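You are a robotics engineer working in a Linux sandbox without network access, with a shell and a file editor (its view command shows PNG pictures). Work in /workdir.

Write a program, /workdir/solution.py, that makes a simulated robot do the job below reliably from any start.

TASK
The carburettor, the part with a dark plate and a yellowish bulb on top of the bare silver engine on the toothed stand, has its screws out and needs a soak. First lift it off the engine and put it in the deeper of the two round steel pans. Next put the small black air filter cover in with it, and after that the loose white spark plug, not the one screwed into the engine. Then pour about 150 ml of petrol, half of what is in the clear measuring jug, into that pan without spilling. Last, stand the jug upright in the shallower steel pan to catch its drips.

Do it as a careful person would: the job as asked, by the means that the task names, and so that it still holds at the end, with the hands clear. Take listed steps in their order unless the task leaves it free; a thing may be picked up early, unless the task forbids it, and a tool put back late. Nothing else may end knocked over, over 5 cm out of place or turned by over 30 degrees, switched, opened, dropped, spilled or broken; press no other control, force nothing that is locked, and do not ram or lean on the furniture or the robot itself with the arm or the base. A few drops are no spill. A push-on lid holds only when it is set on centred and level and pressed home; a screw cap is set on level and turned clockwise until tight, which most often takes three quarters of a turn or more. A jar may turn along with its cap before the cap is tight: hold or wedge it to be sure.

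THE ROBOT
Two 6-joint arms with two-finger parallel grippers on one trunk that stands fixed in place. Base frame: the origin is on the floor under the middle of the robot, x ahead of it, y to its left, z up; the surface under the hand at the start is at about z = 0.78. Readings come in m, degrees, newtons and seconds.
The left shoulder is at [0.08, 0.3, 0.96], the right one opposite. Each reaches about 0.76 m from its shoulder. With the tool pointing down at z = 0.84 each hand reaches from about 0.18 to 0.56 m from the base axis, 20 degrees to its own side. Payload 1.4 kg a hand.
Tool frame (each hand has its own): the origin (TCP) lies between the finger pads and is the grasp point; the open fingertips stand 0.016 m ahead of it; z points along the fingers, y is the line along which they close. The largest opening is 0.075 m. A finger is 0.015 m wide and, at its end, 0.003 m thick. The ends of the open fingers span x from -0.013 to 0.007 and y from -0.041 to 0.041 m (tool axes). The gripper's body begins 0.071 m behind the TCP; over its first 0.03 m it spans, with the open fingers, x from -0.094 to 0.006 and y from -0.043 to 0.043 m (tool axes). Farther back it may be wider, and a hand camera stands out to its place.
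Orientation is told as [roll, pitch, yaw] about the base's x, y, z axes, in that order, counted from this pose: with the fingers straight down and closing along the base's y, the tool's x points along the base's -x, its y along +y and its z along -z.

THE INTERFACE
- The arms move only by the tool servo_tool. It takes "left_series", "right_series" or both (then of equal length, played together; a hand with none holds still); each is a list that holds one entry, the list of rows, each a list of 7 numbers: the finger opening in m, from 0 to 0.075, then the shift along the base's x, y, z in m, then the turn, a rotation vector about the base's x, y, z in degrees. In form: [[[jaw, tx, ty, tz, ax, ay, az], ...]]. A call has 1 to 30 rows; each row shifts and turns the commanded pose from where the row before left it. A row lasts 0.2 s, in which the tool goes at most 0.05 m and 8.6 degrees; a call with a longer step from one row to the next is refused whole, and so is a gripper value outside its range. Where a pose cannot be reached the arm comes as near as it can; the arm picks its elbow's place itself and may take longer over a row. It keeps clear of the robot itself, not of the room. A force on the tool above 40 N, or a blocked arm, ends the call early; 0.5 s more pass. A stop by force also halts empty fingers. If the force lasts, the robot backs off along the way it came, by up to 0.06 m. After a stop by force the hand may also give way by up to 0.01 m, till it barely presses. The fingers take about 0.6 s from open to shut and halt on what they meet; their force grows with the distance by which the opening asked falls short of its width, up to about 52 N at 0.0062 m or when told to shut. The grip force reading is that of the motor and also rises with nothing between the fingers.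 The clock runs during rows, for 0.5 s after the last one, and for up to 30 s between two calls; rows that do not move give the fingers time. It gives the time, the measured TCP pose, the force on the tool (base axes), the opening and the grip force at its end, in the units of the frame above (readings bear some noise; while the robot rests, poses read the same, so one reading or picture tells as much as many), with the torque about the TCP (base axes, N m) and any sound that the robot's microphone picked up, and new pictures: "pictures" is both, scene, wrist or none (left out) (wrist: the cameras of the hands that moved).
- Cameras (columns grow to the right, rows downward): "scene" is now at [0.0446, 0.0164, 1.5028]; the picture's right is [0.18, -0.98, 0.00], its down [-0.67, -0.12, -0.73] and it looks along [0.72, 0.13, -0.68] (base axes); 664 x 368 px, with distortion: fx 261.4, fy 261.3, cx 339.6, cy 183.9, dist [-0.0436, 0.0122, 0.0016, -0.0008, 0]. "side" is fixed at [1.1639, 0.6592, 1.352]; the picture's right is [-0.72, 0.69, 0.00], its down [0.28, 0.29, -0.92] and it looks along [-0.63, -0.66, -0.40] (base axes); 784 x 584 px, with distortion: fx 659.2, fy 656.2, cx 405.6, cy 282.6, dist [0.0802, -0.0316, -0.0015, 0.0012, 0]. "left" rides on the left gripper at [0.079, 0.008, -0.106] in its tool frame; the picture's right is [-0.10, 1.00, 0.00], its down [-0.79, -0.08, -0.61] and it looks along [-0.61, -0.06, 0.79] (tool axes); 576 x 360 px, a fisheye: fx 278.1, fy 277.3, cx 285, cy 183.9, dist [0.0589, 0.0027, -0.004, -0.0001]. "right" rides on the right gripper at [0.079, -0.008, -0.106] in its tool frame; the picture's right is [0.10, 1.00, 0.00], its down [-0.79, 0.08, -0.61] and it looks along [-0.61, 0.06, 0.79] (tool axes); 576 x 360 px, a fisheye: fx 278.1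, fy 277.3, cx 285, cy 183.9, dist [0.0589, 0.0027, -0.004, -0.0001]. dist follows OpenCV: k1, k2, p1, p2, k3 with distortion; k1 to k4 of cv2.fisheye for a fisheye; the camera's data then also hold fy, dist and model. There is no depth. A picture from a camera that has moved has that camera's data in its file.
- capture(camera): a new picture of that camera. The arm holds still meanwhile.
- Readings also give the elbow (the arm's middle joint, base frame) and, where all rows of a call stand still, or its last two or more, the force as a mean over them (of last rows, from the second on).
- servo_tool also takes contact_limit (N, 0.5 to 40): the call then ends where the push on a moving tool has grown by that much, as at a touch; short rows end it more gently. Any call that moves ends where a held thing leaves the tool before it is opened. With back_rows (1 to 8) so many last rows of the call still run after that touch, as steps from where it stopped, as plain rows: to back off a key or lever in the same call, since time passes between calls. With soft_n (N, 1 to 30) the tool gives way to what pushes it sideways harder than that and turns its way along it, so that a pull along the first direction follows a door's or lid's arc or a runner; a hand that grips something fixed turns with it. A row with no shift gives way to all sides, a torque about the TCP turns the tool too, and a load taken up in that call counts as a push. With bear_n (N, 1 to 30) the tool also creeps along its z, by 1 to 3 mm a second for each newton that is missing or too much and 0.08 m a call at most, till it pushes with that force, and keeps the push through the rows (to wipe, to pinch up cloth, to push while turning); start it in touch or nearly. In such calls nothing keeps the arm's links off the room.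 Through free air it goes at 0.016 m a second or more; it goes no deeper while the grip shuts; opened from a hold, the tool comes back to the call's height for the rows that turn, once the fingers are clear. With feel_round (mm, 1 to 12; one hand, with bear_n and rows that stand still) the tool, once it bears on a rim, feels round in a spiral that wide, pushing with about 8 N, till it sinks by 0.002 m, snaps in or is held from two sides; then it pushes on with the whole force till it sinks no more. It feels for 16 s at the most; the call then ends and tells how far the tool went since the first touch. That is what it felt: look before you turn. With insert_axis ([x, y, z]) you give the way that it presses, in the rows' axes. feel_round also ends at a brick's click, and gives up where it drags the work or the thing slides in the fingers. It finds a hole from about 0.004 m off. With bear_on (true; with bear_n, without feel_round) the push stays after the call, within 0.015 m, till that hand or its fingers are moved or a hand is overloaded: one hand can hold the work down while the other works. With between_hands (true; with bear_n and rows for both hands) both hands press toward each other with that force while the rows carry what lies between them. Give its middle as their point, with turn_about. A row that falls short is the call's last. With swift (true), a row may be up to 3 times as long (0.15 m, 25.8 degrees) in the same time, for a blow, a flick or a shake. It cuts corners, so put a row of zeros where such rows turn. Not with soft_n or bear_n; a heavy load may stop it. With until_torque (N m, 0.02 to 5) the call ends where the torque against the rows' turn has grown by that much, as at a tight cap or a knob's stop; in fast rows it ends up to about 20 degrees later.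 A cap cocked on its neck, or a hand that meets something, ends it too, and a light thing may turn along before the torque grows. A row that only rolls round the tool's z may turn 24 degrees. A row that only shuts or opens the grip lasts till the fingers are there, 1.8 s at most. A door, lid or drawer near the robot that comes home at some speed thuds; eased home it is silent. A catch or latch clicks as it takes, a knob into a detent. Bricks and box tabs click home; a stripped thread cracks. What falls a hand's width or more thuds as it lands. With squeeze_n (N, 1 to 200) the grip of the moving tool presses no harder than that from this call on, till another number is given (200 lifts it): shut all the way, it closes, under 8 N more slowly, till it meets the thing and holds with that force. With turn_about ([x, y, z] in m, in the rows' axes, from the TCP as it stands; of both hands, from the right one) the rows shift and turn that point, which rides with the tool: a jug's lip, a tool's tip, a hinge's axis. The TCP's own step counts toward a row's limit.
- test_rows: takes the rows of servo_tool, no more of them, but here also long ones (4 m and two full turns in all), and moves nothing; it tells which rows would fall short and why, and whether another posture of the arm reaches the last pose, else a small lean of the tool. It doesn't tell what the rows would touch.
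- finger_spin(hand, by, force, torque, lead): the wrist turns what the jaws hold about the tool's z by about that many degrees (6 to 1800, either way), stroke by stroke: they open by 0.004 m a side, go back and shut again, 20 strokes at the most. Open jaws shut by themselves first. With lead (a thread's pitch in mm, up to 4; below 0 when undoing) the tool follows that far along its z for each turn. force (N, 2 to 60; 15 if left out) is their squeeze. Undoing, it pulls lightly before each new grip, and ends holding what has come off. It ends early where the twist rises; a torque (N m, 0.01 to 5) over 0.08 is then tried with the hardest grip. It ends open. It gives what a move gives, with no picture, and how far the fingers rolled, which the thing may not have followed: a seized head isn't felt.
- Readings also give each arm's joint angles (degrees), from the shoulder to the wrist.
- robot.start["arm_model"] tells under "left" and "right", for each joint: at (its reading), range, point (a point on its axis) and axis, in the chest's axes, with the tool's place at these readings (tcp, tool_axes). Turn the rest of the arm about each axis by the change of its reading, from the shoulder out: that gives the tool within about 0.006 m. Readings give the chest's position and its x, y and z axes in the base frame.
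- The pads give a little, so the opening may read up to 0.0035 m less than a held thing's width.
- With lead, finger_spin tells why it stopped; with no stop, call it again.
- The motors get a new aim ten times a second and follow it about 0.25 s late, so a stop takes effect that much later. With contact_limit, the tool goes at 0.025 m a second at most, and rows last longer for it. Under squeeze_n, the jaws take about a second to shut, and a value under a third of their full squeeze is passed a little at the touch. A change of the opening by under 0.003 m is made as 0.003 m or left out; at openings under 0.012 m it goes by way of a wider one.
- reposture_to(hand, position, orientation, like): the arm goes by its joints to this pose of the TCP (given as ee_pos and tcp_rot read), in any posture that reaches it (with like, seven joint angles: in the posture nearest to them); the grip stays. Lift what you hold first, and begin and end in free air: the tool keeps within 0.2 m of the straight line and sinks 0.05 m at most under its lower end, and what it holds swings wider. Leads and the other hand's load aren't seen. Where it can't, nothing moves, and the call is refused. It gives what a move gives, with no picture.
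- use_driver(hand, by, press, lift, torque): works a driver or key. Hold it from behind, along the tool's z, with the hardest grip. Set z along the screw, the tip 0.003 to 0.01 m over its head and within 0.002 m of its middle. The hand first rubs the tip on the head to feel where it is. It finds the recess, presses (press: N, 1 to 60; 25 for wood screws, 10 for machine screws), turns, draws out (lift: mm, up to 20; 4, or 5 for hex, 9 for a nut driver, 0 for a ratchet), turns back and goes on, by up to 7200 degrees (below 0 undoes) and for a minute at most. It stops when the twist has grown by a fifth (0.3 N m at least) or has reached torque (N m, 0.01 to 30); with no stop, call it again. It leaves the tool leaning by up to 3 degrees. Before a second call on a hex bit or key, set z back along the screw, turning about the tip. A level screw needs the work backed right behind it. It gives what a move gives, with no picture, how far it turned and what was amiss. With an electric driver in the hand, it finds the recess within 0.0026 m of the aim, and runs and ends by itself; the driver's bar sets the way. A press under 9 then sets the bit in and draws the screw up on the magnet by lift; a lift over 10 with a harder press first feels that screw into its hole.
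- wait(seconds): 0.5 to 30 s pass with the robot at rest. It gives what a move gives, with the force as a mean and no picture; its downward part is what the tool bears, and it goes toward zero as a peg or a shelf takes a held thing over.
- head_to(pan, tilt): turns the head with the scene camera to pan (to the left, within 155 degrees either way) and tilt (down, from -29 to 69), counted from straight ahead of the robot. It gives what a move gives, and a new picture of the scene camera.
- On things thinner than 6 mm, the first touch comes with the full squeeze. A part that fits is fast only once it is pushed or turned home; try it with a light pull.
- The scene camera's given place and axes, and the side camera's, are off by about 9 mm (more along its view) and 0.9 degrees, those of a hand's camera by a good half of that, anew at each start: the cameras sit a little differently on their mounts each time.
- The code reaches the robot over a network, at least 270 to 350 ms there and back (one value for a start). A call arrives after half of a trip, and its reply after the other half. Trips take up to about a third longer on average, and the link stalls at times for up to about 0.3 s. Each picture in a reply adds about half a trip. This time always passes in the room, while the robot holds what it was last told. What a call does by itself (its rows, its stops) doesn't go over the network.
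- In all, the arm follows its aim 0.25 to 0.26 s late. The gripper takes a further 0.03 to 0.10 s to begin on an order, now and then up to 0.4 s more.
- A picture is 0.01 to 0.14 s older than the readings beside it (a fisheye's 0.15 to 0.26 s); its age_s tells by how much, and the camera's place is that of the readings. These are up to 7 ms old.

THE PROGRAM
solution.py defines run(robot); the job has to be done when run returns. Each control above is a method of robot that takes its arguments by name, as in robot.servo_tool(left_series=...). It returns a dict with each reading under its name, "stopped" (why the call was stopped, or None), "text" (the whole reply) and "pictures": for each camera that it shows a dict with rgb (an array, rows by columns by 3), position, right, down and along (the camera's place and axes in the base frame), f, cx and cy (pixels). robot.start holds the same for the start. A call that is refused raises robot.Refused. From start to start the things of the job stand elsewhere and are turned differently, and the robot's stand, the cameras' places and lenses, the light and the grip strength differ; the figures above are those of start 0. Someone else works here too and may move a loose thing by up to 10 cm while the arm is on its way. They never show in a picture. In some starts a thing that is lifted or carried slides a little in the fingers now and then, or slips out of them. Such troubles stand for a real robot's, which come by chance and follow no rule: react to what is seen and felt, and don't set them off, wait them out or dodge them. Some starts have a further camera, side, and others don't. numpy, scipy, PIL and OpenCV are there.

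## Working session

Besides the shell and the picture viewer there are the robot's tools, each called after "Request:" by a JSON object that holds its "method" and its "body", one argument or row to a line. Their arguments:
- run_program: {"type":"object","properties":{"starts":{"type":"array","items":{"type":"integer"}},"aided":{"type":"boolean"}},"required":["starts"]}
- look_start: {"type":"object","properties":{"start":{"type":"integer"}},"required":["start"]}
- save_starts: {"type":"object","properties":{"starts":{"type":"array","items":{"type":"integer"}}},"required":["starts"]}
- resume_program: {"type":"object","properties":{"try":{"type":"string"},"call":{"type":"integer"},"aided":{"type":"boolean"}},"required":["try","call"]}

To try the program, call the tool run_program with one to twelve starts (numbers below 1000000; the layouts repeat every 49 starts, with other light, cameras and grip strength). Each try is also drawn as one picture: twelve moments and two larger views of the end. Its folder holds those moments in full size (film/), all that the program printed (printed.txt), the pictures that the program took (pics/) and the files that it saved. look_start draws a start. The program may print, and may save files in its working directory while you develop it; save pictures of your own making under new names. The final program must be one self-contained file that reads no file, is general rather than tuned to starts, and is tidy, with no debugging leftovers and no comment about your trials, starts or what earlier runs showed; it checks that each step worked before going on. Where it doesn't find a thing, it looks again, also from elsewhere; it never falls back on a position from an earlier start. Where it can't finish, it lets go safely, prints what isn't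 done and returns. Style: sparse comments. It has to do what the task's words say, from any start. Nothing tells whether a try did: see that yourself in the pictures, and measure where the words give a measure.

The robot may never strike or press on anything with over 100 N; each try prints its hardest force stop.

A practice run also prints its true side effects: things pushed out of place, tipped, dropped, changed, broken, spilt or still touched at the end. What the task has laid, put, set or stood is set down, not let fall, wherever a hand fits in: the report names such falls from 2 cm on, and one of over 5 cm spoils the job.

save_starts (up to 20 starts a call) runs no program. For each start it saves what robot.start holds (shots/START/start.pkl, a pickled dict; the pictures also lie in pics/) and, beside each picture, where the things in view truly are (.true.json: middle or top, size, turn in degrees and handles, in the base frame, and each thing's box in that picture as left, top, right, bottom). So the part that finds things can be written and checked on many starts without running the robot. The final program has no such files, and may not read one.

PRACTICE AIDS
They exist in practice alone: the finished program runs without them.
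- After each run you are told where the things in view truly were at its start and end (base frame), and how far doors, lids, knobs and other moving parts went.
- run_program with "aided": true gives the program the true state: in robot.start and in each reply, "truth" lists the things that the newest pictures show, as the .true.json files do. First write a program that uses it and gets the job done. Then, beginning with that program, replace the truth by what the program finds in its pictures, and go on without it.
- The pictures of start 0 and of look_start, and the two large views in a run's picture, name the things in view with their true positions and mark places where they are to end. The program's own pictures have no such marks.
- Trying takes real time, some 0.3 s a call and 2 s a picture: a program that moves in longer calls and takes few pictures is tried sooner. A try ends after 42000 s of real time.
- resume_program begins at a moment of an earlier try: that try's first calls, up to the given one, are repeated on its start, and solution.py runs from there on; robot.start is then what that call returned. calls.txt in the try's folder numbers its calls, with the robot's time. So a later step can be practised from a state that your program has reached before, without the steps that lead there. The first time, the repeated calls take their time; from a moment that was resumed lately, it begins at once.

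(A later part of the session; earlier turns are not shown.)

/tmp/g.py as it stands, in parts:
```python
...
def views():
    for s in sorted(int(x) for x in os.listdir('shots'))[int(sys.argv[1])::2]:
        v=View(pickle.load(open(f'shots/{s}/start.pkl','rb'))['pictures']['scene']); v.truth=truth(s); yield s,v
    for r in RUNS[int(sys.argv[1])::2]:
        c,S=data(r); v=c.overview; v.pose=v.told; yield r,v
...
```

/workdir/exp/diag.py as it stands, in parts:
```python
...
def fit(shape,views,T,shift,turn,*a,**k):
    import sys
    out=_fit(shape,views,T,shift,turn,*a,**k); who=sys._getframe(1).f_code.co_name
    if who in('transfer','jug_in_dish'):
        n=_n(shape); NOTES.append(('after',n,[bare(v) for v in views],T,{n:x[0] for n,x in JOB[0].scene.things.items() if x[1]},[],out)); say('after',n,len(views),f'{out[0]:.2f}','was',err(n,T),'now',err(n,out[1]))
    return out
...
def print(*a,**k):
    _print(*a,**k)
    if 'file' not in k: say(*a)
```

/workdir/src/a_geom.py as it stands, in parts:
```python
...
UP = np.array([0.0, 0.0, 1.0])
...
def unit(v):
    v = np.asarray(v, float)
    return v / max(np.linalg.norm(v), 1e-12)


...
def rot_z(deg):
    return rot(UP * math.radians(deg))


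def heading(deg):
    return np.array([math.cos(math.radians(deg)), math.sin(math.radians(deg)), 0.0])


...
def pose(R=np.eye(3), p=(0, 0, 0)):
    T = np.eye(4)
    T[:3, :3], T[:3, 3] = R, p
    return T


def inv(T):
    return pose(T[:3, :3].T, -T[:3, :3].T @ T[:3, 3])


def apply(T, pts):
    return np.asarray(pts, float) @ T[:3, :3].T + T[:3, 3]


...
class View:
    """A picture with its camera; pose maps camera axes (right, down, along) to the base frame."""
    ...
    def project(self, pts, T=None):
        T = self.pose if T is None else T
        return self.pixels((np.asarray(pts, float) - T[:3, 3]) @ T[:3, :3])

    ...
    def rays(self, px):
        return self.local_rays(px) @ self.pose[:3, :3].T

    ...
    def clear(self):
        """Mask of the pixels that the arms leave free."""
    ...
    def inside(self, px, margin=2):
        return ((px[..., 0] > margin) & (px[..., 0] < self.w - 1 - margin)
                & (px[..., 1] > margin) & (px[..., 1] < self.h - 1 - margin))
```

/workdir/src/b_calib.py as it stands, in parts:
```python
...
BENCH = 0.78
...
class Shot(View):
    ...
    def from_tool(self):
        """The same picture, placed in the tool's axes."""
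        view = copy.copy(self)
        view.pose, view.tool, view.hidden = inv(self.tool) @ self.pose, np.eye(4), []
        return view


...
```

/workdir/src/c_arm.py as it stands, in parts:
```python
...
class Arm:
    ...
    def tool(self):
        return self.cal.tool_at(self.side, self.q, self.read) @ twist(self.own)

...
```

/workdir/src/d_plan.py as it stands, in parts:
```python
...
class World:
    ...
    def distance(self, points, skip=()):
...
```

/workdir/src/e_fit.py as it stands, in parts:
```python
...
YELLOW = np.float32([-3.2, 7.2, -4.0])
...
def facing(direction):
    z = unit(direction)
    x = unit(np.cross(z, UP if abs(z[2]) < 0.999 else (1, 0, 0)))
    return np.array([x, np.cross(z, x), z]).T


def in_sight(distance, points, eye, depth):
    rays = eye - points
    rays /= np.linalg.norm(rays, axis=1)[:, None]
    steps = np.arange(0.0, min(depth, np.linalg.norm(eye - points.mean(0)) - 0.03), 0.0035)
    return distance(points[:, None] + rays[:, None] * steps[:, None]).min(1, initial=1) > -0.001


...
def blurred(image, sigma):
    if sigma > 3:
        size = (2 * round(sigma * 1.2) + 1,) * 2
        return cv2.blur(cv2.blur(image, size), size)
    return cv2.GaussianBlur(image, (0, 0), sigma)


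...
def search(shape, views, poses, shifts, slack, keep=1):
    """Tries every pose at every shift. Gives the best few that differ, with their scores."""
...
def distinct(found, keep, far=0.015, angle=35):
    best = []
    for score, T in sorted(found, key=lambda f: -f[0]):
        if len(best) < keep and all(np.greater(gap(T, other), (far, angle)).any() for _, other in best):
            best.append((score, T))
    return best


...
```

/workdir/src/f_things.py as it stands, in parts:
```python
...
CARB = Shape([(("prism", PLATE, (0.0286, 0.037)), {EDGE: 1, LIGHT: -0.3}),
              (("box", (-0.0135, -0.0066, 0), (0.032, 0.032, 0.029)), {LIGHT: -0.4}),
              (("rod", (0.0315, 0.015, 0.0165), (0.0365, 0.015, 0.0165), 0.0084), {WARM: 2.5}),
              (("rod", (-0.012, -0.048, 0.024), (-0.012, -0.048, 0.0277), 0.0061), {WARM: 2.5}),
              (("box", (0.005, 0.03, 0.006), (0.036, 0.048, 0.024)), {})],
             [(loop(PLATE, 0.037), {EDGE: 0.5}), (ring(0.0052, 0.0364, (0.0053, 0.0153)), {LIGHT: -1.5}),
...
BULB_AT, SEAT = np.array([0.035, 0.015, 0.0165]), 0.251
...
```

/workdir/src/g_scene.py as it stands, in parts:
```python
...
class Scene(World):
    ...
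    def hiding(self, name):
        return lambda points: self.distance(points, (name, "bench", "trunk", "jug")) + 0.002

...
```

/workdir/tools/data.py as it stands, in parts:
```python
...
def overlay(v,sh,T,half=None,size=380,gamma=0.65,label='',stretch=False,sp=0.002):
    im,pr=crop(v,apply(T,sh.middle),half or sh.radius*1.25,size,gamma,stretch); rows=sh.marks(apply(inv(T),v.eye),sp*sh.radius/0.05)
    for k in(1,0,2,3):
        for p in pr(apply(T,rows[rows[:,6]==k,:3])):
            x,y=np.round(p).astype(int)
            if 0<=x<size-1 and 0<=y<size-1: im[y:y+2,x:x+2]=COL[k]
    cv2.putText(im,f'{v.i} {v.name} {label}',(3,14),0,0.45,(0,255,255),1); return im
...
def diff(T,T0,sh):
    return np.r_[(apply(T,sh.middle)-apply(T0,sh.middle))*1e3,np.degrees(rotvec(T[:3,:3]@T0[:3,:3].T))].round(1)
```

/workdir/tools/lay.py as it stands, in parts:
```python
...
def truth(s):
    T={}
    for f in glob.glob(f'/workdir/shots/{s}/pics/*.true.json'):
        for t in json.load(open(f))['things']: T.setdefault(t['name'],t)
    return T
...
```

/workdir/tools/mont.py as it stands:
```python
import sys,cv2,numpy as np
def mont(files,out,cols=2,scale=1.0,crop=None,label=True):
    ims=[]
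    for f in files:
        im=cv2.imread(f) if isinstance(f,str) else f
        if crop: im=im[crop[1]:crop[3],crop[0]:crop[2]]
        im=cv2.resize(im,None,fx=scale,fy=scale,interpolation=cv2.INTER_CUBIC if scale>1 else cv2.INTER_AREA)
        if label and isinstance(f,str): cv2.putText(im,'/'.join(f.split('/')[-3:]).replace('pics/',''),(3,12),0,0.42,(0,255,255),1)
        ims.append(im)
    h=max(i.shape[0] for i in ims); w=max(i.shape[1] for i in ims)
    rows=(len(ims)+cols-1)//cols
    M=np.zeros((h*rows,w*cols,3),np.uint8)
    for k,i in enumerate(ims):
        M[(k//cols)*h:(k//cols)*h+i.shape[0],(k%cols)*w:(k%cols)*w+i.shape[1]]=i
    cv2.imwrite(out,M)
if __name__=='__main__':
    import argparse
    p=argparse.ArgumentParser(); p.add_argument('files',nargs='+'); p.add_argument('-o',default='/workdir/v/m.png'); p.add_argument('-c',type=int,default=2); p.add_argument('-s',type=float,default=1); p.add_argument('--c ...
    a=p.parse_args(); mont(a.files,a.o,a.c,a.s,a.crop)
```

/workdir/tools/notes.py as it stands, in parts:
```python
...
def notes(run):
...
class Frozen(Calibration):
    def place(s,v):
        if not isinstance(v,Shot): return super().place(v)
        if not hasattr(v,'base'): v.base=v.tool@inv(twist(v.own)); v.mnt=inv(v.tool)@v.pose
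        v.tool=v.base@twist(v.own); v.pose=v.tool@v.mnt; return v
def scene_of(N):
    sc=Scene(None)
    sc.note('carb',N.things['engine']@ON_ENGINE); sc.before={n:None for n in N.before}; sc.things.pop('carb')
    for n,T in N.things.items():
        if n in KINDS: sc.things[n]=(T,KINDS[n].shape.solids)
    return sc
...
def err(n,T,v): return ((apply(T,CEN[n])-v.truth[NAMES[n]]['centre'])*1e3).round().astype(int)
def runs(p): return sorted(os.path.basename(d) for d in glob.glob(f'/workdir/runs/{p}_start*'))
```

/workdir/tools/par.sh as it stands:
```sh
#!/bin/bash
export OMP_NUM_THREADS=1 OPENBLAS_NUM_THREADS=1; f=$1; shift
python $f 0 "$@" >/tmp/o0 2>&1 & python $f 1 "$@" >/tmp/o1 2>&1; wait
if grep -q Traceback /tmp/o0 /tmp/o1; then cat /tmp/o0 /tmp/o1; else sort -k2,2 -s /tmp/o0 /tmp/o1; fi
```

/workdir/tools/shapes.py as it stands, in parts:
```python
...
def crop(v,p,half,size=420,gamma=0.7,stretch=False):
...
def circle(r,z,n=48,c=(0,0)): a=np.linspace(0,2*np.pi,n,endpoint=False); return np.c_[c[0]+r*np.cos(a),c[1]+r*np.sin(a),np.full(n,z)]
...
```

```bash
cd /workdir; for s in 19 26; do echo == $s; grep -E "identify|Trouble" runs/018_start$s/diag.txt | cut -c1-130; done; cat tools/shapes.py | head -30; cat > /tmp/t2.py <<'EOF'
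import sys; sys.path[:0]=['/workdir/src','/workdir/tools']
from notes import *
from mont import mont
ims=[]
for r in ('018_start28','018_start20','018_start19','018_start26'):
    c,N=notes(r); n=[x for x in N if x.what=='identify' and x.name=='carb' and 'carb' in x.before][0]
    print(r,n.views[-1].truth['carburettor'])
    for v in n.views:
        t=v.truth['carburettor']; im,pr=crop(v,np.array(t['centre']),0.085,330,0.65,False); ims.append(im)
mont(ims,'/workdir/v/m.png',3)
EOF
python /tmp/t2.py
```

```text
== 19
[48] identify tin 3 0.53 err 1,0,-0 yaw 0 tilt 0/0 guess err 0,1,-1 yaw 0 tilt 0/0 1s
[58] identify carb 3 0.30 err -2,1,1 yaw -1 tilt 1/0 guess err -3,1,1 yaw -3 tilt 0/0 3s
[77] Trouble: DEV DROP
[90] identify carb 3 0.12 err -44,231,11 yaw 36 tilt 55/180 guess err -68,227,53 yaw 116 tilt 103/180 25s
[100] identify carb 3 0.12 err -89,256,43 yaw -63 tilt 103/180 guess err -68,227,53 yaw 116 tilt 103/180 24s
[107] identify carb 3 0.26 err -274,467,16 yaw -141 tilt 66/180 guess err -274,452,15 yaw 62 tilt 89/180 20s
[116] identify carb 3 0.17 err -52,-72,7 yaw -147 tilt 81/180 guess err -65,-77,21 yaw -157 tilt 82/180 29s
[125] Trouble: the carburettor has been moved
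[137] identify carb 3 0.22 err -289,584,28 yaw -123 tilt 116/180 guess err -272,572,16 yaw -133 tilt 82/180 19s
[145] identify carb 3 0.11 err -266,538,0 yaw 145 tilt 180/180 guess err -235,517,29 yaw -136 tilt 102/180 20s
[154] identify carb 3 0.18 err -52,-79,6 yaw -154 tilt 81/180 guess err -65,-77,21 yaw -157 tilt 82/180 28s
[162] identify carb 3 0.15 err -63,361,279 yaw 41 tilt 180/180 guess err -34,380,278 yaw -133 tilt 82/180 28s
[162] Trouble: no way to grip the carburettor
[173] identify carb 3 0.16 err -9,384,278 yaw 2 tilt 180/180 guess err -35,375,290 yaw -114 tilt 55/180 27s
[182] identify carb 3 0.18 err -5,394,272 yaw -50 tilt 180/180 guess err -34,380,278 yaw -133 tilt 82/180 27s
[185] identify carb 2 0.23 err 236,491,19 yaw 162 tilt 50/180 guess err 229,486,24 yaw 143 tilt 111/180 12s
[194] identify carb 3 0.17 err -51,-77,5 yaw -152 tilt 82/180 guess err -65,-77,21 yaw -157 tilt 82/180 25s
[216] Trouble: the fingers missed the carburettor
[230] identify carb 3 0.22 err -15,374,282 yaw -132 tilt 54/180 guess err -1,391,272 yaw 81 tilt 180/180 25s
[251] Trouble: the fingers missed the carburettor
[263] identify carb 3 0.20 err 17,366,291 yaw -118 tilt 30/180 guess err -0,396,268 yaw 81 tilt 180/180 29s
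[277] Trouble: the carburettor is not where it was
== 26
[48] identify tin 3 0.53 err 2,1,1 yaw 0 tilt 1/0 guess err 2,1,-1 yaw 0 tilt 0/0 1s
[58] identify carb 3 0.29 err -2,3,0 yaw -1 tilt 1/0 guess err -2,2,1 yaw -3 tilt 0/0 3s
[80] Trouble: DEV DROP
[92] identify carb 3 0.17 err 60,250,228 yaw 139 tilt 74/28 guess err 55,227,223 yaw 78 tilt 180/28 27s
[101] identify carb 3 0.17 err 85,225,213 yaw -150 tilt 168/28 guess err 55,227,223 yaw 78 tilt 180/28 25s
[108] identify carb 3 0.19 err 53,305,251 yaw -70 tilt 50/28 guess err 81,309,240 yaw 8 tilt 82/28 28s
[124] Trouble: the fingers missed the carburettor
[136] identify carb 3 0.18 err 80,300,250 yaw 10 tilt 55/28 guess err 89,316,244 yaw 27 tilt 55/28 29s
[152] Trouble: the carburettor has been moved
[164] identify carb 3 0.16 err 163,202,235 yaw -6 tilt 63/28 guess err 143,190,267 yaw 132 tilt 90/28 28s
[174] identify carb 3 0.17 err 166,198,234 yaw -3 tilt 61/28 guess err 143,190,267 yaw 132 tilt 90/28 29s
[181] identify carb 3 0.20 err -197,336,8 yaw 17 tilt 116/28 guess err -191,327,17 yaw 161 tilt 103/28 20s
[188] identify carb 3 0.12 err -110,528,-20 yaw -75 tilt 180/28 guess err -105,566,-19 yaw 174 tilt 180/28 18s
[196] Trouble: the carburettor is not where it was
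[208] identify carb 3 0.17 err 192,204,223 yaw -3 tilt 50/28 guess err 169,211,220 yaw -66 tilt 180/28 25s
[218] identify carb 3 0.17 err 190,205,223 yaw -9 tilt 48/28 guess err 169,211,220 yaw -66 tilt 180/28 26s
[225] identify carb 3 0.23 err -208,304,9 yaw -156 tilt 102/28 guess err -182,336,-4 yaw 8 tilt 82/28 20s
[231] identify carb 3 0.17 err -187,559,-6 yaw 1 tilt 59/28 guess err -183,564,-4 yaw 8 tilt 82/28 19s
[244] Trouble: the carburettor is not where it was
[256] identify carb 3 0.18 err 160,248,226 yaw -94 tilt 33/28 guess err 182,214,209 yaw -66 tilt 180/28 27s
[266] identify carb 3 0.19 err 213,188,216 yaw -23 tilt 23/28 guess err 182,214,209 yaw -66 tilt 180/28 22s
[266] Trouble: no way to grip the carburettor
import logio
from tcal import *
from d_plan import *
def loadrun(run):
    f=f'runs/{run}/shots.pkl'
    if os.path.exists(f): return pickle.load(open(f,'rb'))
    log,c=setup(run); notes=pickle.load(open(f'runs/{run}/notes.pkl','rb'))
    S=[];T={}; tr=[]
    for n,k,o in log:
        for t in o.get('truth') or []: T[t['name']]=t
        tr.append(dict(T))
    for n,i in notes:
        o=dict(next(l[2] for l in log[i::-1] if 'left_ee_pos' in l[2])); o['pictures']=log[i][2]['pictures']; h=list(o['pictures'])[0]
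        v=mkshot(o,h); v.name=n; v.truth=tr[i]; v.i=i; S.append(v)
        if n=='survey': c.shots[h].append(v)
    c.solve()
    for v in S:
        if v.name!='survey': c.link(v,0.002,0.012); v.good=c.refine(v)
    c.maps={}; c.place(c.overview)
    pickle.dump((c,S),open(f,'wb')); return c,S
def crop(v,p,half,size=420,gamma=0.7,stretch=False):
    z=unit(p-v.eye); x=unit(np.cross(z,UP)); y=np.cross(z,x); f=size/2/(half/np.linalg.norm(p-v.eye))
    R=np.array([x,y,z]).T; u=(np.arange(size)-size/2)/f
    P=np.dstack(np.meshgrid(u,u)+(np.ones((size,size)),))@R.T+v.eye
    im=sample(v.rgb,v.project(P),cv2.INTER_CUBIC).astype(np.float32)
    if stretch: lo,hi=np.percentile(im,[8,92]); im=np.clip((im-lo)/(hi-lo)*200+30,0,255)
    im=(255*(im/255)**gamma).astype(np.uint8)[...,::-1].copy()
    def pr(Q):
        l=(np.asarray(Q)-v.eye)@R; return l[...,:2]/l[...,2:]*f+size/2
    return im,pr
018_start28 {'name': 'carburettor', 'centre': [0.521, 0.241, 1.027], 'size': [0.069, 0.089, 0.037], 'yaw': -135.0, 'tilt': 37, 'foot_top_z': [0.982, 1.073]}
018_start20 {'name': 'carburettor', 'centre': [0.509, 0.173, 1.049], 'size': [0.069, 0.089, 0.037], 'yaw': -122.0, 'tilt': 0, 'foot_top_z': [1.031, 1.068]}
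018_start19 {'name': 'carburettor', 'centre': [0.49, -0.174, 0.798], 'size': [0.069, 0.089, 0.037], 'yaw': -147.0, 'tilt': 180, 'foot_top_z': [0.78, 0.817]}
018_start26 {'name': 'carburettor', 'centre': [0.399, -0.093, 0.818], 'size': [0.069, 0.089, 0.037], 'yaw': 72.0, 'tilt': 28, 'foot_top_z': [0.775, 0.861]}
```

View /workdir/v/m.png

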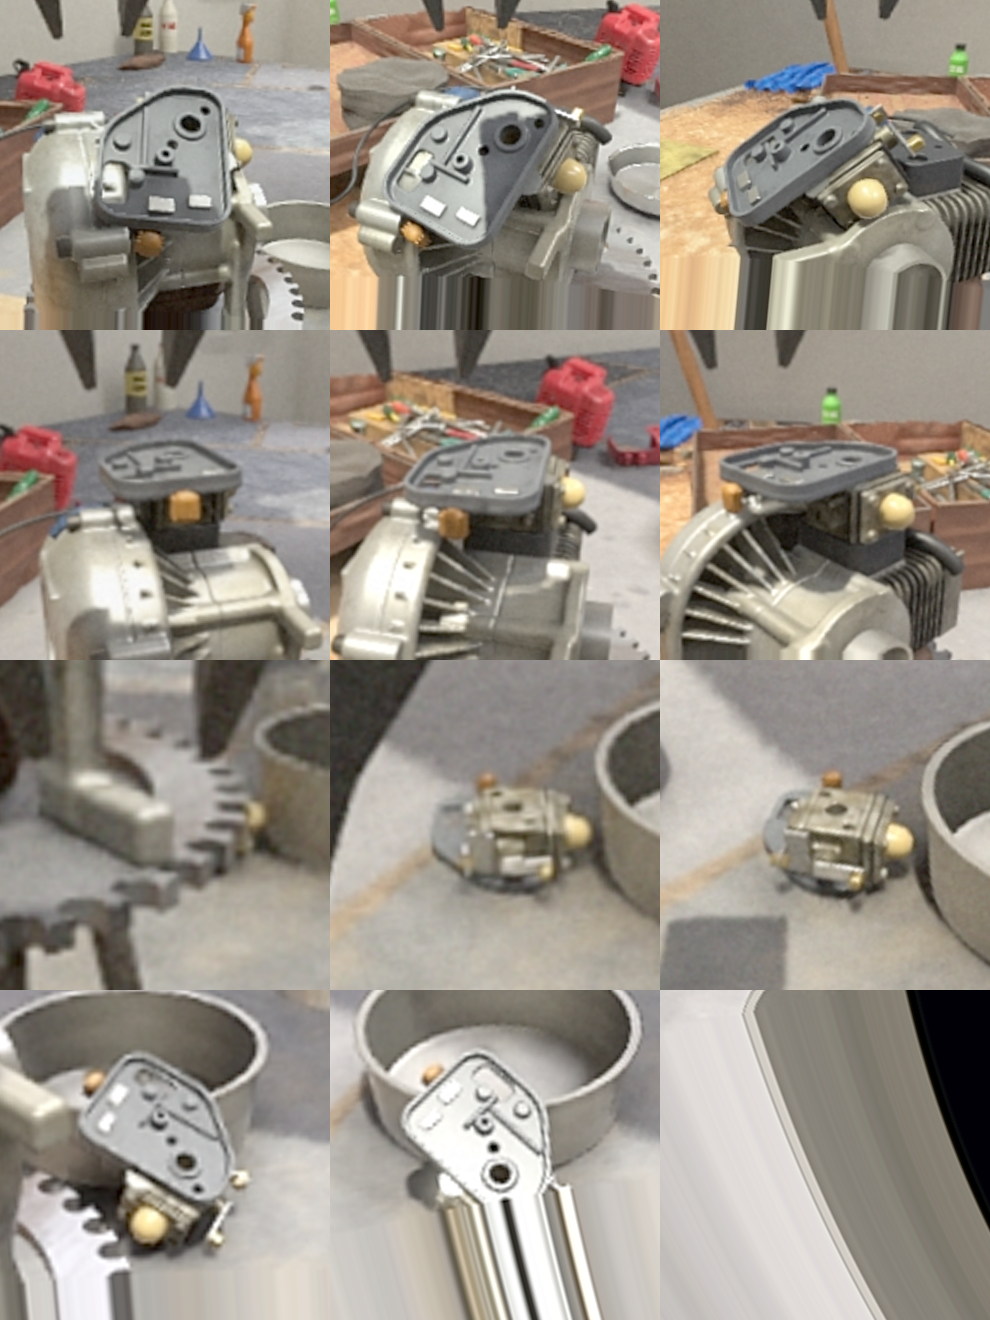

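```bash
cd /workdir && cat > /tmp/t3.py <<'EOF'
import sys; sys.path[:0]=['/workdir/src','/workdir/tools']
from notes import *
from mont import mont
ims=[]
for r in runs('017')+runs('018'):
    c,N=notes(r); n=[x for x in N if x.what=='in_hand' and x.name=='carb']
    if not n: continue
    n=n[0]; v=n.views[0]; tip=np.array([[-0.002,0,0.016],[0,0,0]])
    print(r,v.opening,'planned tip/tcp',(apply(inv(n.T),tip)[:,1:]*1e3).round(1).ravel(),'fit',(apply(inv(n.out),tip)[:,1:]*1e3).round(1).ravel(),'lean',round(math.degrees(math.acos(-n.out[2,2]))),'own',[ (x.views[0].own[3:]*1e3).round(1) for x in N if x.what=='track' and x.name=='carb'][:2])
    if r[-2:] in('19','29','24'): ims.append(overlay(v.from_tool(),CARB,n.out,size=440,label=str(v.opening)))
mont(ims,'/workdir/v/m.png',3)
EOF
python /tmp/t3.py
```

```text
017_start2 0.0583 planned tip/tcp [ -7.6  34.6 -19.7  45.2] fit [-10.5  33.8 -22.4  44.6] lean 41 own [array([0., 0., 0.]), array([0., 0., 0.])]
017_start5 0.0589 planned tip/tcp [-10.3  26.5 -22.1  37.5] fit [-14.6  24.7 -26.1  36. ] lean 39 own [array([0., 0., 0.]), array([0., 0., 0.])]
017_start9 0.0588 planned tip/tcp [-10.3  27.4 -22.2  38.2] fit [-14.5  26.1 -26.2  37.2] lean 39 own [array([0., 0., 0.]), array([0., 0., 0.])]
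018_start18 0.0684 planned tip/tcp [ -9.8  27.2 -21.7  38. ] fit [-13.3  26.3 -24.9  37.4] lean 39 own [array([0., 0., 0.]), array([0., 0., 0.])]
018_start19 0.0588 planned tip/tcp [ -9.9  27.4 -21.8  38.2] fit [-13.8  25.9 -25.5  36.9] lean 39 own [array([0., 0., 0.]), array([-0.3,  0.4,  0.4])]
018_start21 0.0586 planned tip/tcp [ -7.1  31.8 -20.8  40.3] fit [-10.8  30.3 -24.3  39.1] lean 50 own [array([0., 0., 0.]), array([0., 0., 0.])]
018_start24 0.0688 planned tip/tcp [ -9.5  25.7 -21.4  36.6] fit [-14.9  24.7 -26.4  36. ] lean 38 own [array([0.2, 0.5, 0. ]), array([ 0. , -0.3, -0.1])]
018_start26 0.0684 planned tip/tcp [ -9.7  28.9 -21.6  39.7] fit [-12.4  27.7 -24.   38.9] lean 39 own [array([0., 0., 0.]), array([0., 0., 0.])]
018_start29 0.0688 planned tip/tcp [ -9.6  25.9 -21.4  36.8] fit [-11.5  23.7 -22.9  35. ] lean 38 own [array([0., 0., 0.]), array([0., 0., 0.])]
```

View /workdir/v/m.png

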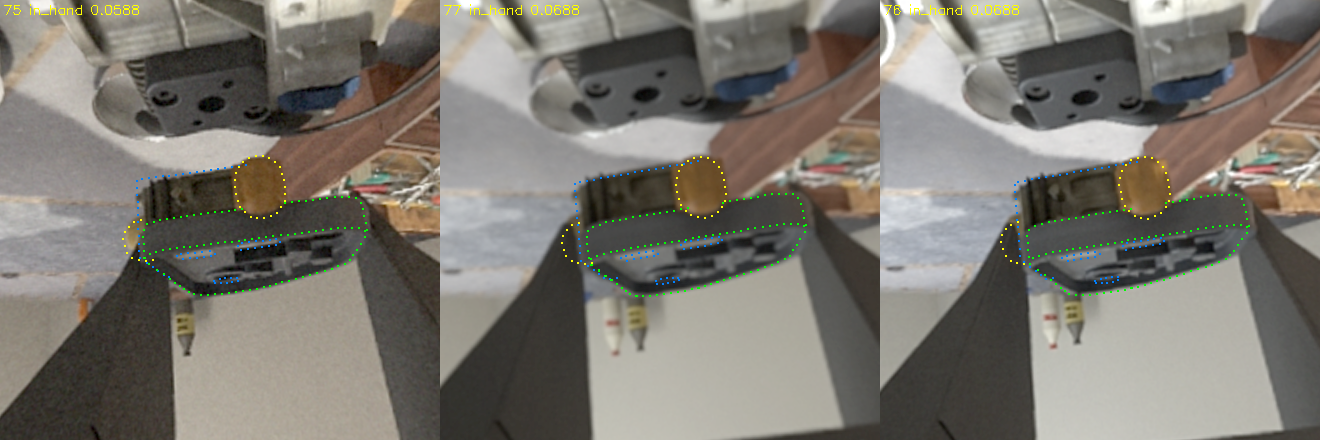

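```bash
cd /workdir && cat > /tmp/t4.py <<'EOF'
import sys; sys.path[:0]=['/workdir/src','/workdir/tools']
from notes import *
from mont import mont
import time
SIZES = 1.5 ** np.arange(2, 7.5)
KNOB_AT=np.array([-0.012,-0.048,0.026])
def spot_maps(view):
    level = np.log(view.rgb + np.float32(14)) @ YELLOW
    maps = []
    for r in SIZES:
        soft = blurred(level, max(1.0, 0.33 * r))
        around = np.sort([np.roll(soft, np.round(1.7 * r * heading(a)[:2]).astype(int), (0, 1)) for a in range(0, 360, 45)], 0)
        maps.append(np.tanh(np.maximum(soft - around[-2], 0)) * view.clear())
    return np.array(maps)
def yellow_spots(views, keep=6):
    maps = [spot_maps(view) for view in views]
    def votes(view, stack, points):
        size = np.interp(0.0075 * view.f[0] / np.linalg.norm(points - view.eye, axis=1), SIZES, range(len(SIZES)))
        return ndimage.map_coordinates(stack, [size, *view.project(points).T[::-1]], order=1)
    found = []
    for view, stack in zip(views, maps):
        best = stack.max(0)
        for ray in view.rays(np.argwhere((best == cv2.dilate(best, np.ones((15, 15)))) & (best > 0.3))[:, ::-1]):
            points = view.eye + np.arange(0.1, 0.6, 0.002)[:, None] * ray
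            scores = np.sort([votes(*seen, points) for seen in zip(views, maps)], 0)[:-1].sum(0) * (points[:, 2] > BENCH)
            found.append((scores.max(), pose(p=points[scores.argmax()])))
    return [(score,T[:3, 3]) for score, T in distinct(found, keep) if score > 0.2]
def by_spots(spots):
    own = pose(facing(KNOB_AT - BULB_AT), BULB_AT)
    for bulb, knob in itertools.permutations(spots, 2):
        if abs(np.linalg.norm(knob - bulb) - np.linalg.norm(KNOB_AT - BULB_AT)) < 0.01:
            yield [pose(facing(knob - bulb) @ rot_z(a), bulb) @ inv(own) for a in range(0, 360, 12)]
if __name__=='__main__':
  ims=[]
  for r in ('018_start28','018_start20','018_start19','018_start26','018_start24'):
    c,N=notes(r)
    for j,n in enumerate([x for x in N if x.what=='identify' and x.name=='carb' and len(x.views)==3][:4]):
        t=time.time(); tc=np.array(n.views[-1].truth['carburettor']['centre']); S=yellow_spots(n.views); sc=scene_of(n)
        tries=[f for P in by_spots([p for _,p in S]) for f in search(CARB,n.views,P,np.zeros((1,3)),0.004,keep=2)]
        F=sorted([fit(CARB,n.views,T,0.004,8,blocked=sc.hiding('carb')) for _,T in distinct(tries,4)],key=lambda f:-f[0])
        print(r,n.views[0].i,f'aim off {np.linalg.norm(apply(n.T,CARB.middle)-tc):.2f}',[(round(float(s),2),int(1e3*np.linalg.norm(p-tc))) for s,p in S],[(round(s,2),int(np.linalg.norm(err('carb',T,n.views[-1])))) for s,T in F],f'{time.time()-t:.0f}s')
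        if F and j==1: ims+=[overlay(v,CARB,F[0][1],size=300) for v in n.views[1:2]]
  mont(ims,'/workdir/v/m.png',5)
EOF
python /tmp/t4.py
```

```text
018_start28 54 aim off 0.01 [(1.09, 40), (1.05, 54), (0.91, 225), (0.9, 58), (0.76, 303), (0.53, 194)] [(0.23, 30), (0.19, 21), (0.18, 18), (0.16, 32)] 6s
018_start28 82 aim off 0.05 [(1.05, 39), (0.95, 266), (0.8, 77), (0.77, 254), (0.75, 198), (0.53, 55)] [(0.33, 6), (0.2, 21), (0.16, 33), (0.15, 33)] 6s
018_start28 98 aim off 0.05 [(0.99, 42), (0.96, 255), (0.89, 89), (0.77, 357), (0.77, 195), (0.69, 209)] [(0.23, 242), (0.19, 229), (0.16, 245), (0.13, 54)] 6s
018_start28 107 aim off 0.05 [(1.14, 40), (0.88, 92), (0.87, 268), (0.8, 349), (0.61, 218), (0.53, 139)] [(0.25, 242), (0.21, 248), (0.2, 300), (0.15, 56)] 6s
018_start20 54 aim off 0.01 [(1.36, 50), (1.15, 40), (0.82, 53), (0.76, 226), (0.69, 316), (0.67, 113)] [(0.26, 29), (0.23, 18), (0.2, 22), (0.18, 23)] 5s
018_start20 88 aim off 0.05 [(1.4, 52), (0.85, 57), (0.77, 201), (0.73, 199), (0.7, 174), (0.67, 39)] [(0.22, 29), (0.2, 17), (0.19, 199), (0.19, 22)] 5s
018_start20 119 aim off 0.06 [(1.4, 54), (0.8, 204), (0.79, 55), (0.75, 196), (0.74, 39), (0.61, 67)] [(0.25, 11), (0.23, 28), (0.23, 17), (0.19, 20)] 4s
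018_start20 139 aim off 0.21 [(0.88, 201), (0.77, 246), (0.75, 110), (0.68, 254), (0.59, 195), (0.57, 120)] [(0.14, 228), (0.12, 232), (0.11, 227), (0.11, 218)] 4s
018_start19 54 aim off 0.01 [(1.38, 50), (1.06, 38), (0.85, 228), (0.82, 49), (0.69, 301), (0.66, 67)] [(0.26, 26), (0.22, 9), (0.2, 13), (0.18, 19)] 6s
018_start19 85 aim off 0.24 [(0.85, 47), (0.42, 72), (0.28, 414), (0.28, 509), (0.26, 29), (0.25, 476)] [] 1s
018_start19 95 aim off 0.24 [(0.75, 50), (0.45, 76), (0.37, 33), (0.33, 14), (0.32, 440), (0.32, 525)] [] 1s
018_start19 103 aim off 0.53 [(0.21, 403)] [] 1s
018_start26 54 aim off 0.01 [(1.33, 54), (1.2, 37), (1.03, 46), (0.88, 234), (0.73, 297), (0.73, 117)] [(0.29, 4), (0.23, 20), (0.23, 12), (0.18, 23)] 5s
018_start26 88 aim off 0.32 [(0.88, 396), (0.84, 346), (0.77, 402), (0.71, 380), (0.56, 285), (0.5, 372)] [(0.2, 405), (0.2, 371), (0.19, 393), (0.17, 404)] 5s
018_start26 97 aim off 0.32 [(0.86, 396), (0.84, 347), (0.82, 392), (0.79, 380), (0.49, 388), (0.48, 283)] [(0.21, 394), (0.2, 401), (0.18, 402), (0.17, 393)] 4s
018_start26 104 aim off 0.40 [(1.14, 371), (0.95, 386), (0.79, 388), (0.78, 400), (0.53, 424), (0.49, 344)] [(0.23, 345), (0.23, 409), (0.2, 409), (0.19, 375)] 6s
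018_start24 54 aim off 0.01 [(1.35, 55), (0.94, 40), (0.74, 234), (0.64, 126), (0.63, 326), (0.61, 309)] [(0.27, 7), (0.2, 14), (0.2, 15), (0.19, 24)] 5s
018_start24 90 aim off 0.01 [(1.06, 54), (0.97, 39), (0.49, 44), (0.46, 51), (0.31, 225), (0.26, 21)] [(0.32, 2), (0.31, 2), (0.11, 24), (0.11, 18)] 3s
```

```bash
cd /workdir && cat > /tmp/t5.py <<'EOF'
import sys; sys.path[:0]=['/tmp']
from t4 import *
ims=[]
for r,i in (('018_start28',98),('018_start20',54)):
    c,N=notes(r); n=[x for x in N if x.what=='identify' and x.views[0].i==i][0]; S=yellow_spots(n.views)
    for v in n.views:
        im=bgr(v,flip=False)
        for k,(s,p) in enumerate(S): cv2.circle(im,v.project(p).round().astype(int).tolist(),11,[(0,0,255),(0,255,0),(255,0,0),(255,0,255),(255,255,0),(255,255,255)][k],1)
        ims.append(im[::-1,::-1]); print(r,v.eye,math.degrees(math.acos(-v.tool[2,2])))
mont([ims[k] for k in(0,3,1,4,2,5)],'/workdir/v/m.png',2,1.15)
EOF
python /tmp/t5.py
```

```text
018_start28 [0.3415 0.4138 1.1405] 50.84727961496564
018_start28 [0.3001 0.278  1.1751] 43.32836203364019
018_start28 [0.305  0.1269 1.1464] 53.15449418848872
018_start20 [0.3487 0.3719 1.1163] 51.644357124647485
018_start20 [0.28   0.2453 1.1486] 43.50360895996453
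018_start20 [0.264  0.0982 1.1171] 52.986588007329715
```

View /workdir/v/m.png

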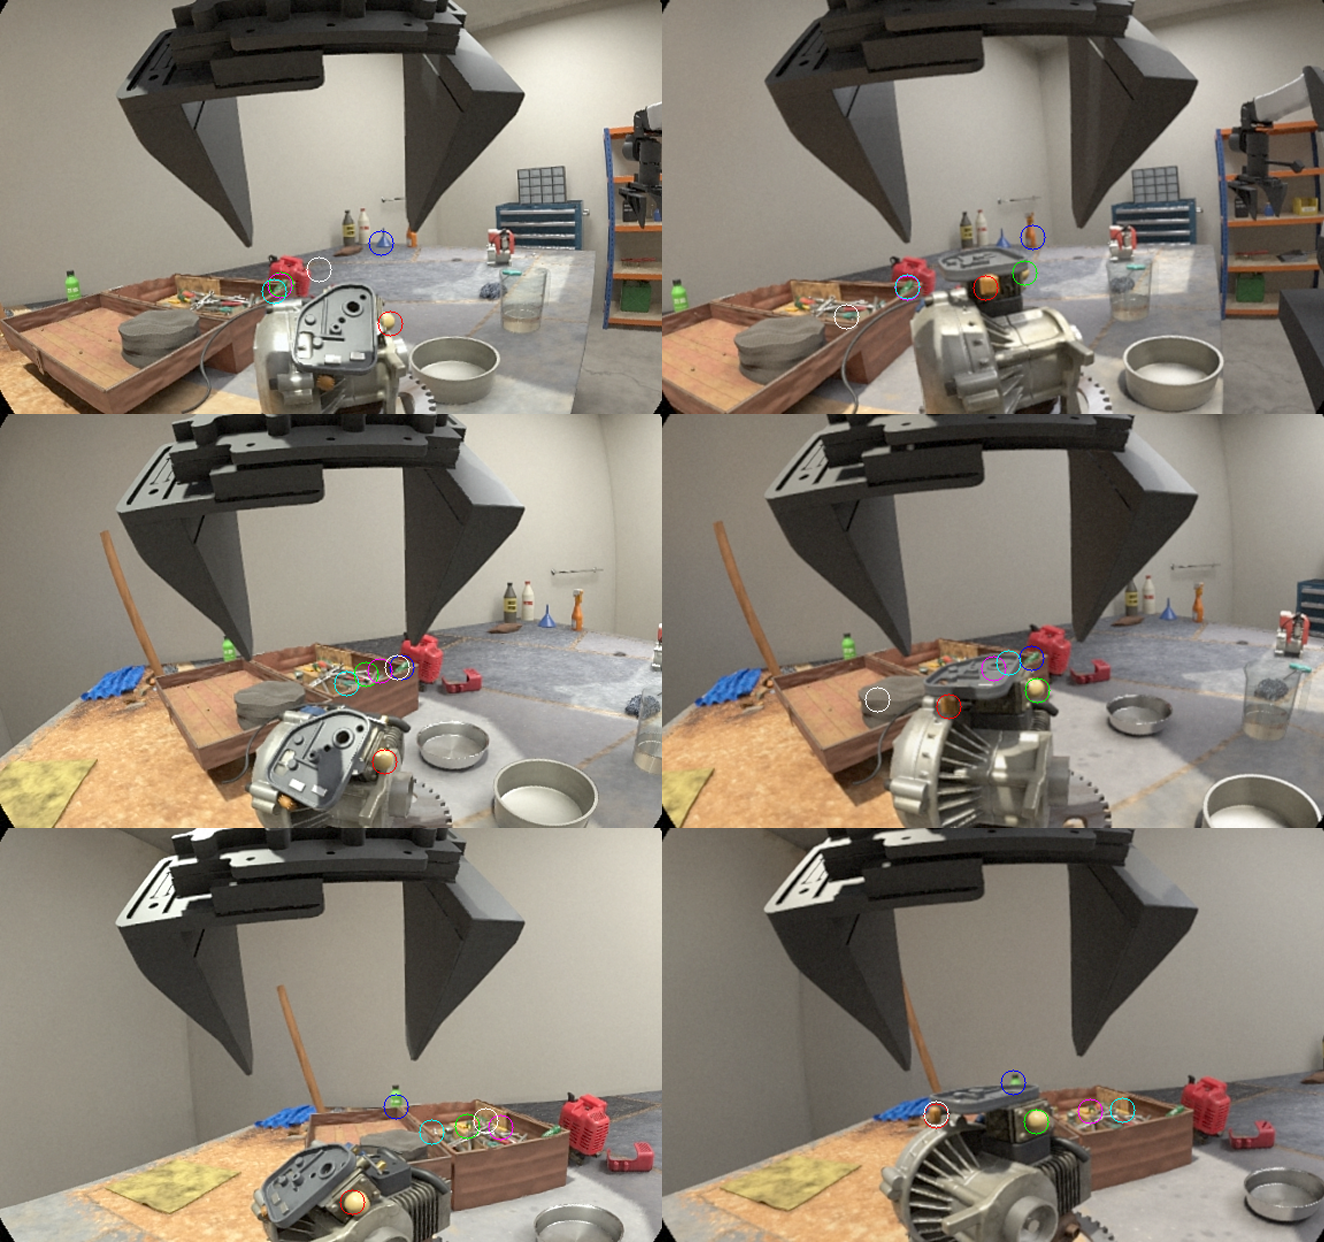

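```bash
cd /workdir && cat > /tmp/t6.py <<'EOF'
import sys; sys.path[:0]=['/tmp']
from t4 import *
D={'bulb':[],'knob':[],'plate':[],'wood':[],'median':[],'hbulb':[],'hknob':[],'hmedian':[],'hwood':[]}
def ch(p): l=np.log(p+14.); return [l[0]-l[1],l[1]-l[2],l.mean()]
for r in runs('017')+runs('018'):
    c,N=notes(r)
    for n in [x for x in N if x.what=='identify' and x.name=='carb'][:1]+[x for x in N if x.what=='after' and x.name=='carb'][:1]+[x for x in N if x.what=='track' and x.name=='carb'][:1]:
        T=n.out[1]
        for v in n.views+[c.place(c.overview)]*(n.what=='identify'):
            im=cv2.GaussianBlur(v.rgb.astype(np.float32),(0,0),1.5 if v.fisheye else 0.6); L=np.log(im+14); pre='' if v.fisheye else 'h'
            if not v.fisheye and n.what!='identify': continue
            D[pre+'median'].append(np.median(np.dstack([L[...,0]-L[...,1],L[...,1]-L[...,2],L.mean(2)]),(0,1)))
            for k,p,rad in(('bulb',BULB_AT,0.0095),('knob',KNOB_AT,0.008)):
                e=apply(inv(T),v.eye)
                if not in_sight(CARB.distance,(p+unit(e-p)*(rad+0.002))[None],e,0.1)[0]: continue
                x,y=v.project(apply(T,p)).round().astype(int)
                if not v.inside(np.array([x,y]),6) or not v.clear()[y,x]: continue
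                h=3 if v.fisheye else 1; w=im[y-h:y+h+1,x-h:x+h+1].reshape(-1,3); D[pre+k].append(ch(w[np.argmax(np.log(w[:,0]+14)-np.log(w[:,2]+14))]))
            x,y=v.project([T[0,3]+0.0,0.55,BENCH]).round().astype(int)
            if v.inside(np.array([x,y]),6) and v.clear()[y,x]: D[pre+'wood'].append(ch(im[y,x]))
for k,v in D.items():
    if v: print(k,len(v),np.percentile(v,[3,25,50,75,97],axis=0).T.round(2).tolist())
EOF
python /tmp/t6.py
```

```text
bulb 35 [[0.01, 0.14, 0.17, 0.18, 0.19], [0.3, 0.42, 0.46, 0.49, 0.52], [4.44, 4.72, 4.95, 5.06, 5.19]]
knob 56 [[0.17, 0.38, 0.4, 0.42, 0.44], [0.37, 0.65, 0.68, 0.74, 0.81], [3.89, 4.12, 4.36, 4.49, 4.65]]
median 56 [[-0.1, 0.03, 0.05, 0.06, 0.07], [0.01, 0.07, 0.09, 0.1, 0.12], [4.56, 4.7, 4.76, 4.85, 4.94]]
hbulb 14 [[0.06, 0.11, 0.14, 0.14, 0.18], [0.35, 0.37, 0.41, 0.42, 0.46], [5.11, 5.18, 5.22, 5.32, 5.4]]
hknob 14 [[0.3, 0.33, 0.35, 0.4, 0.42], [0.42, 0.5, 0.56, 0.64, 0.72], [4.15, 4.4, 4.45, 4.54, 4.69]]
hmedian 14 [[0.02, 0.04, 0.04, 0.06, 0.1], [0.05, 0.07, 0.07, 0.08, 0.11], [4.65, 4.68, 4.72, 4.76, 4.83]]
hwood 14 [[0.03, 0.08, 0.09, 0.12, 0.14], [0.01, 0.09, 0.11, 0.14, 0.15], [4.44, 5.05, 5.13, 5.17, 5.27]]
```

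```bash
cd /workdir && cat > /tmp/t4.py <<'EOF'
import sys; sys.path[:0]=['/workdir/src','/workdir/tools']
from notes import *
from mont import mont
import time
KNOB_AT=np.array([-0.012,-0.048,0.026])
SPOTS=[(BULB_AT,0.0084,(0.115,0.37)),(KNOB_AT,0.0065,(0.345,0.57))]
SIZES = 2.0 ** np.arange(0.5, 4)
class Spots:
    """Where pictures show small spots of one colour."""
    def __init__(self, views, radius, hue):
        self.views, self.radius, self.maps = views, radius, []
        for view in views:
            hues = -np.diff(np.log(blurred(view.rgb + np.float32(14), 0.8)), axis=2)
            alike = np.exp(-(((hues - np.median(hues, (0, 1)) - hue) / (0.11, 0.19)) ** 2).sum(2)) * view.clear()
            self.maps.append(np.array([blurred(alike, 0.4 * r) - blurred(alike, 1.8 * r) for r in SIZES]).clip(0))
    def votes(self, points):
        return np.array([ndimage.map_coordinates(maps, [np.interp(self.radius * view.f[0] / np.linalg.norm(points - view.eye, axis=1), SIZES, range(len(SIZES))), *view.project(points).T[::-1]], order=1)
                         for view, maps in zip(self.views, self.maps)])
    def places(self, possible):
        found = []
        for view, maps in zip(self.views, self.maps):
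            best = maps.max(0)
            for ray in view.rays(np.argwhere((best == cv2.dilate(best, np.ones((15, 15)))) & (best > 0.25))[:, ::-1]):
                points = view.eye + np.arange(0.1, 1.0, 0.002)[:, None] * ray
                scores = np.sort(self.votes(points), 0)[:-1].sum(0) * possible(points)
                found.append((scores.max(), pose(p=points[scores.argmax()])))
        return [(score, T[:3, 3]) for score, T in distinct(found, 4) if score > 0.1]
SPHERE = Rotation.random(4000, random_state=0).apply(UP)
def by_spots(views, possible, log):
    finders = [Spots(views, radius, hue) for _, radius, hue in SPOTS]
    pairs = []
    for a, b in ((0, 1), (1, 0)):
        span = SPOTS[b][0] - SPOTS[a][0]
        for score, place in finders[a].places(possible):
            log.append((a,score,place))
            others = place + SPHERE * np.linalg.norm(span)
            votes = finders[b].votes(others).sum(0) * possible(others)
            pairs += [(score + votes[k], pose(facing(SPHERE[k]), place), pose(facing(span), SPOTS[a][0])) for k in np.argsort(-votes)[:30] if votes[k]>0.1]
    best=distinct([(s,A) for s,A,B in pairs],6,0.01,12)
    return [[A @ pose(rot_z(spin)) @ inv(B) for spin in range(0, 360, 12)] for s,A,B in pairs if any(A is x for _,x in best)]
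if __name__=='__main__':
  ims=[]
  for r in ('018_start28','018_start20','018_start19','018_start26','018_start24')[int(sys.argv[1])::2]:
    c,N=notes(r)
    for j,n in enumerate([x for x in N if x.what=='identify' and x.name=='carb' and len(x.views)==3][:5]):
        t=time.time(); tc=np.array(n.views[-1].truth['carburettor']['centre']); sc=scene_of(n); S=[]
        hv=c.place(View(next(o for nm,k,o in c.log[n.views[0].i::-1] if nm=='head_to')['pictures']['scene'])); V=n.views+[hv]
        possible=lambda p:(p[:,2]>BENCH)&(sc.distance(p,('carb','trunk'))<0.09)&(p[:,0]<0.85)
        tries=[f for P in by_spots(V,possible,S) for f in search(CARB,V,P,np.zeros((1,3)),0.004,keep=2)]
        F=sorted([fit(CARB,V,T,0.004,8,blocked=sc.hiding('carb')) for _,T in distinct(tries,4,0.01,20)],key=lambda f:-f[0])
        print('x',r,n.views[0].i,f'aim off {np.linalg.norm(apply(n.T,CARB.middle)-tc):.2f}',' '.join(f"{'BK'[a]}{s:.2f}@{int(1e3*np.linalg.norm(p-tc))}" for a,s,p in S),[(round(s,2),int(np.linalg.norm(err('carb',T,n.views[-1])))) for s,T in F],f'{time.time()-t:.0f}s')
EOF
tools/par.sh /tmp/t4.py
```

```text
x 018_start19 54 aim off 0.01 B1.39@37 B0.63@77 B0.51@43 B0.44@135 K1.16@51 K0.18@657 K0.11@163 [(0.29, 3), (0.25, 24), (0.21, 18), (0.15, 29)] 8s
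x 018_start19 85 aim off 0.24 B1.31@51 B0.58@242 B0.55@72 B0.42@498 K0.13@508 K0.12@525 [(0.31, 8), (0.15, 24), (0.1, 75), (0.09, 90)] 8s
x 018_start19 95 aim off 0.24 B1.15@51 B0.55@242 B0.43@469 B0.41@492 K0.20@871 K0.16@411 [(0.29, 10), (0.15, 825), (0.14, 21), (0.13, 68)] 7s
x 018_start19 103 aim off 0.53 B0.59@652 B0.55@667 B0.48@724 B0.47@744 K0.24@869 K0.20@935 K0.19@942 K0.18@903 [(0.09, 624), (0.07, 645), (0.06, 619), (0.05, 683)] 8s
x 018_start19 112 aim off 0.10 B0.56@266 B0.50@321 B0.43@276 B0.31@286 K0.70@52 [(0.17, 3), (0.13, 16), (0.11, 50), (0.11, 40)] 8s
x 018_start20 54 aim off 0.01 B1.44@39 B0.50@66 B0.49@43 B0.48@128 K1.09@51 K0.22@658 K0.15@227 K0.14@133 [(0.28, 4), (0.24, 24), (0.21, 30), (0.2, 17)] 7s
x 018_start20 88 aim off 0.05 B1.11@38 B0.64@562 B0.48@126 B0.44@155 K1.15@52 K0.23@660 K0.18@630 K0.13@319 [(0.29, 5), (0.29, 4), (0.23, 28), (0.22, 28)] 8s
x 018_start20 119 aim off 0.06 B1.18@38 B0.54@115 B0.53@132 B0.52@561 K1.26@52 K0.25@665 K0.21@641 K0.14@115 [(0.28, 4), (0.28, 4), (0.23, 29), (0.23, 28)] 7s
x 018_start20 139 aim off 0.21 B0.20@92 B0.19@170 B0.17@117 B0.17@121 K0.13@182 K0.12@128 K0.12@186 K0.10@125 [(0.12, 59), (0.12, 62), (0.11, 82), (0.1, 126)] 7s
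x 018_start20 148 aim off 0.21 B0.20@92 B0.20@148 B0.19@119 B0.17@167 K0.15@185 K0.13@174 K0.12@130 [(0.16, 144), (0.16, 73), (0.15, 136), (0.15, 60)] 5s
x 018_start24 54 aim off 0.01 B1.34@39 B0.40@80 B0.39@614 B0.39@89 K1.39@54 K0.17@88 K0.11@104 K0.11@75 [(0.25, 5), (0.21, 26), (0.2, 32), (0.17, 15)] 9s
x 018_start24 90 aim off 0.01 B1.93@39 B0.81@54 B0.50@309 B0.46@335 K0.23@51 [(0.31, 2), (0.31, 3), (0.31, 2), (0.31, 3)] 10s
x 018_start26 54 aim off 0.01 B1.41@37 B0.64@73 B0.47@90 B0.42@173 K1.20@54 K0.24@699 K0.19@683 K0.15@656 [(0.27, 3), (0.24, 28), (0.18, 13), (0.17, 12)] 8s
x 018_start26 88 aim off 0.32 B0.56@53 B0.38@632 B0.31@406 B0.30@48 K0.13@414 K0.12@478 K0.12@754 K0.10@389 [(0.1, 622), (0.07, 458), (0.07, 473), (0.07, 463)] 7s
x 018_start26 97 aim off 0.32 B0.56@52 B0.33@481 B0.32@422 B0.30@431 K0.13@478 K0.11@473 K0.10@386 [(0.09, 372), (0.09, 469), (0.08, 458), (0.06, 365)] 7s
x 018_start26 104 aim off 0.40 B0.49@411 B0.48@446 B0.40@652 B0.39@52 K0.19@904 K0.16@418 K0.16@864 K0.14@486 [(0.24, 888), (0.21, 880), (0.14, 892), (0.14, 897)] 7s
x 018_start26 132 aim off 0.41 B0.56@412 B0.47@434 B0.36@428 B0.33@472 K0.23@901 K0.23@424 K0.18@868 K0.13@416 [(0.22, 874), (0.22, 886), (0.1, 881), (0.06, 447)] 8s
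x 018_start28 54 aim off 0.01 B1.58@41 B0.48@60 B0.43@32 B0.37@145 K1.10@53 K0.12@120 [(0.21, 4), (0.2, 26), (0.17, 37), (0.17, 22)] 8s
x 018_start28 82 aim off 0.05 B1.61@41 B0.49@118 B0.46@166 B0.44@156 K0.46@54 K0.12@98 K0.10@116 [(0.32, 6), (0.32, 5), (0.16, 38), (0.14, 30)] 10s
x 018_start28 98 aim off 0.05 B1.63@40 B0.44@129 B0.42@98 B0.37@181 K0.44@54 K0.15@304 [(0.32, 6), (0.32, 6), (0.31, 7), (0.14, 27)] 9s
x 018_start28 107 aim off 0.05 B1.61@40 B0.45@186 B0.38@94 B0.34@121 K0.40@54 K0.12@294 [(0.32, 6), (0.32, 6), (0.16, 23), (0.15, 36)] 9s
x 018_start28 139 aim off 0.06 B1.66@41 B0.47@210 B0.46@99 B0.45@195 K0.27@50 [(0.34, 7), (0.21, 22), (0.17, 30), (0.16, 39)] 7s
```

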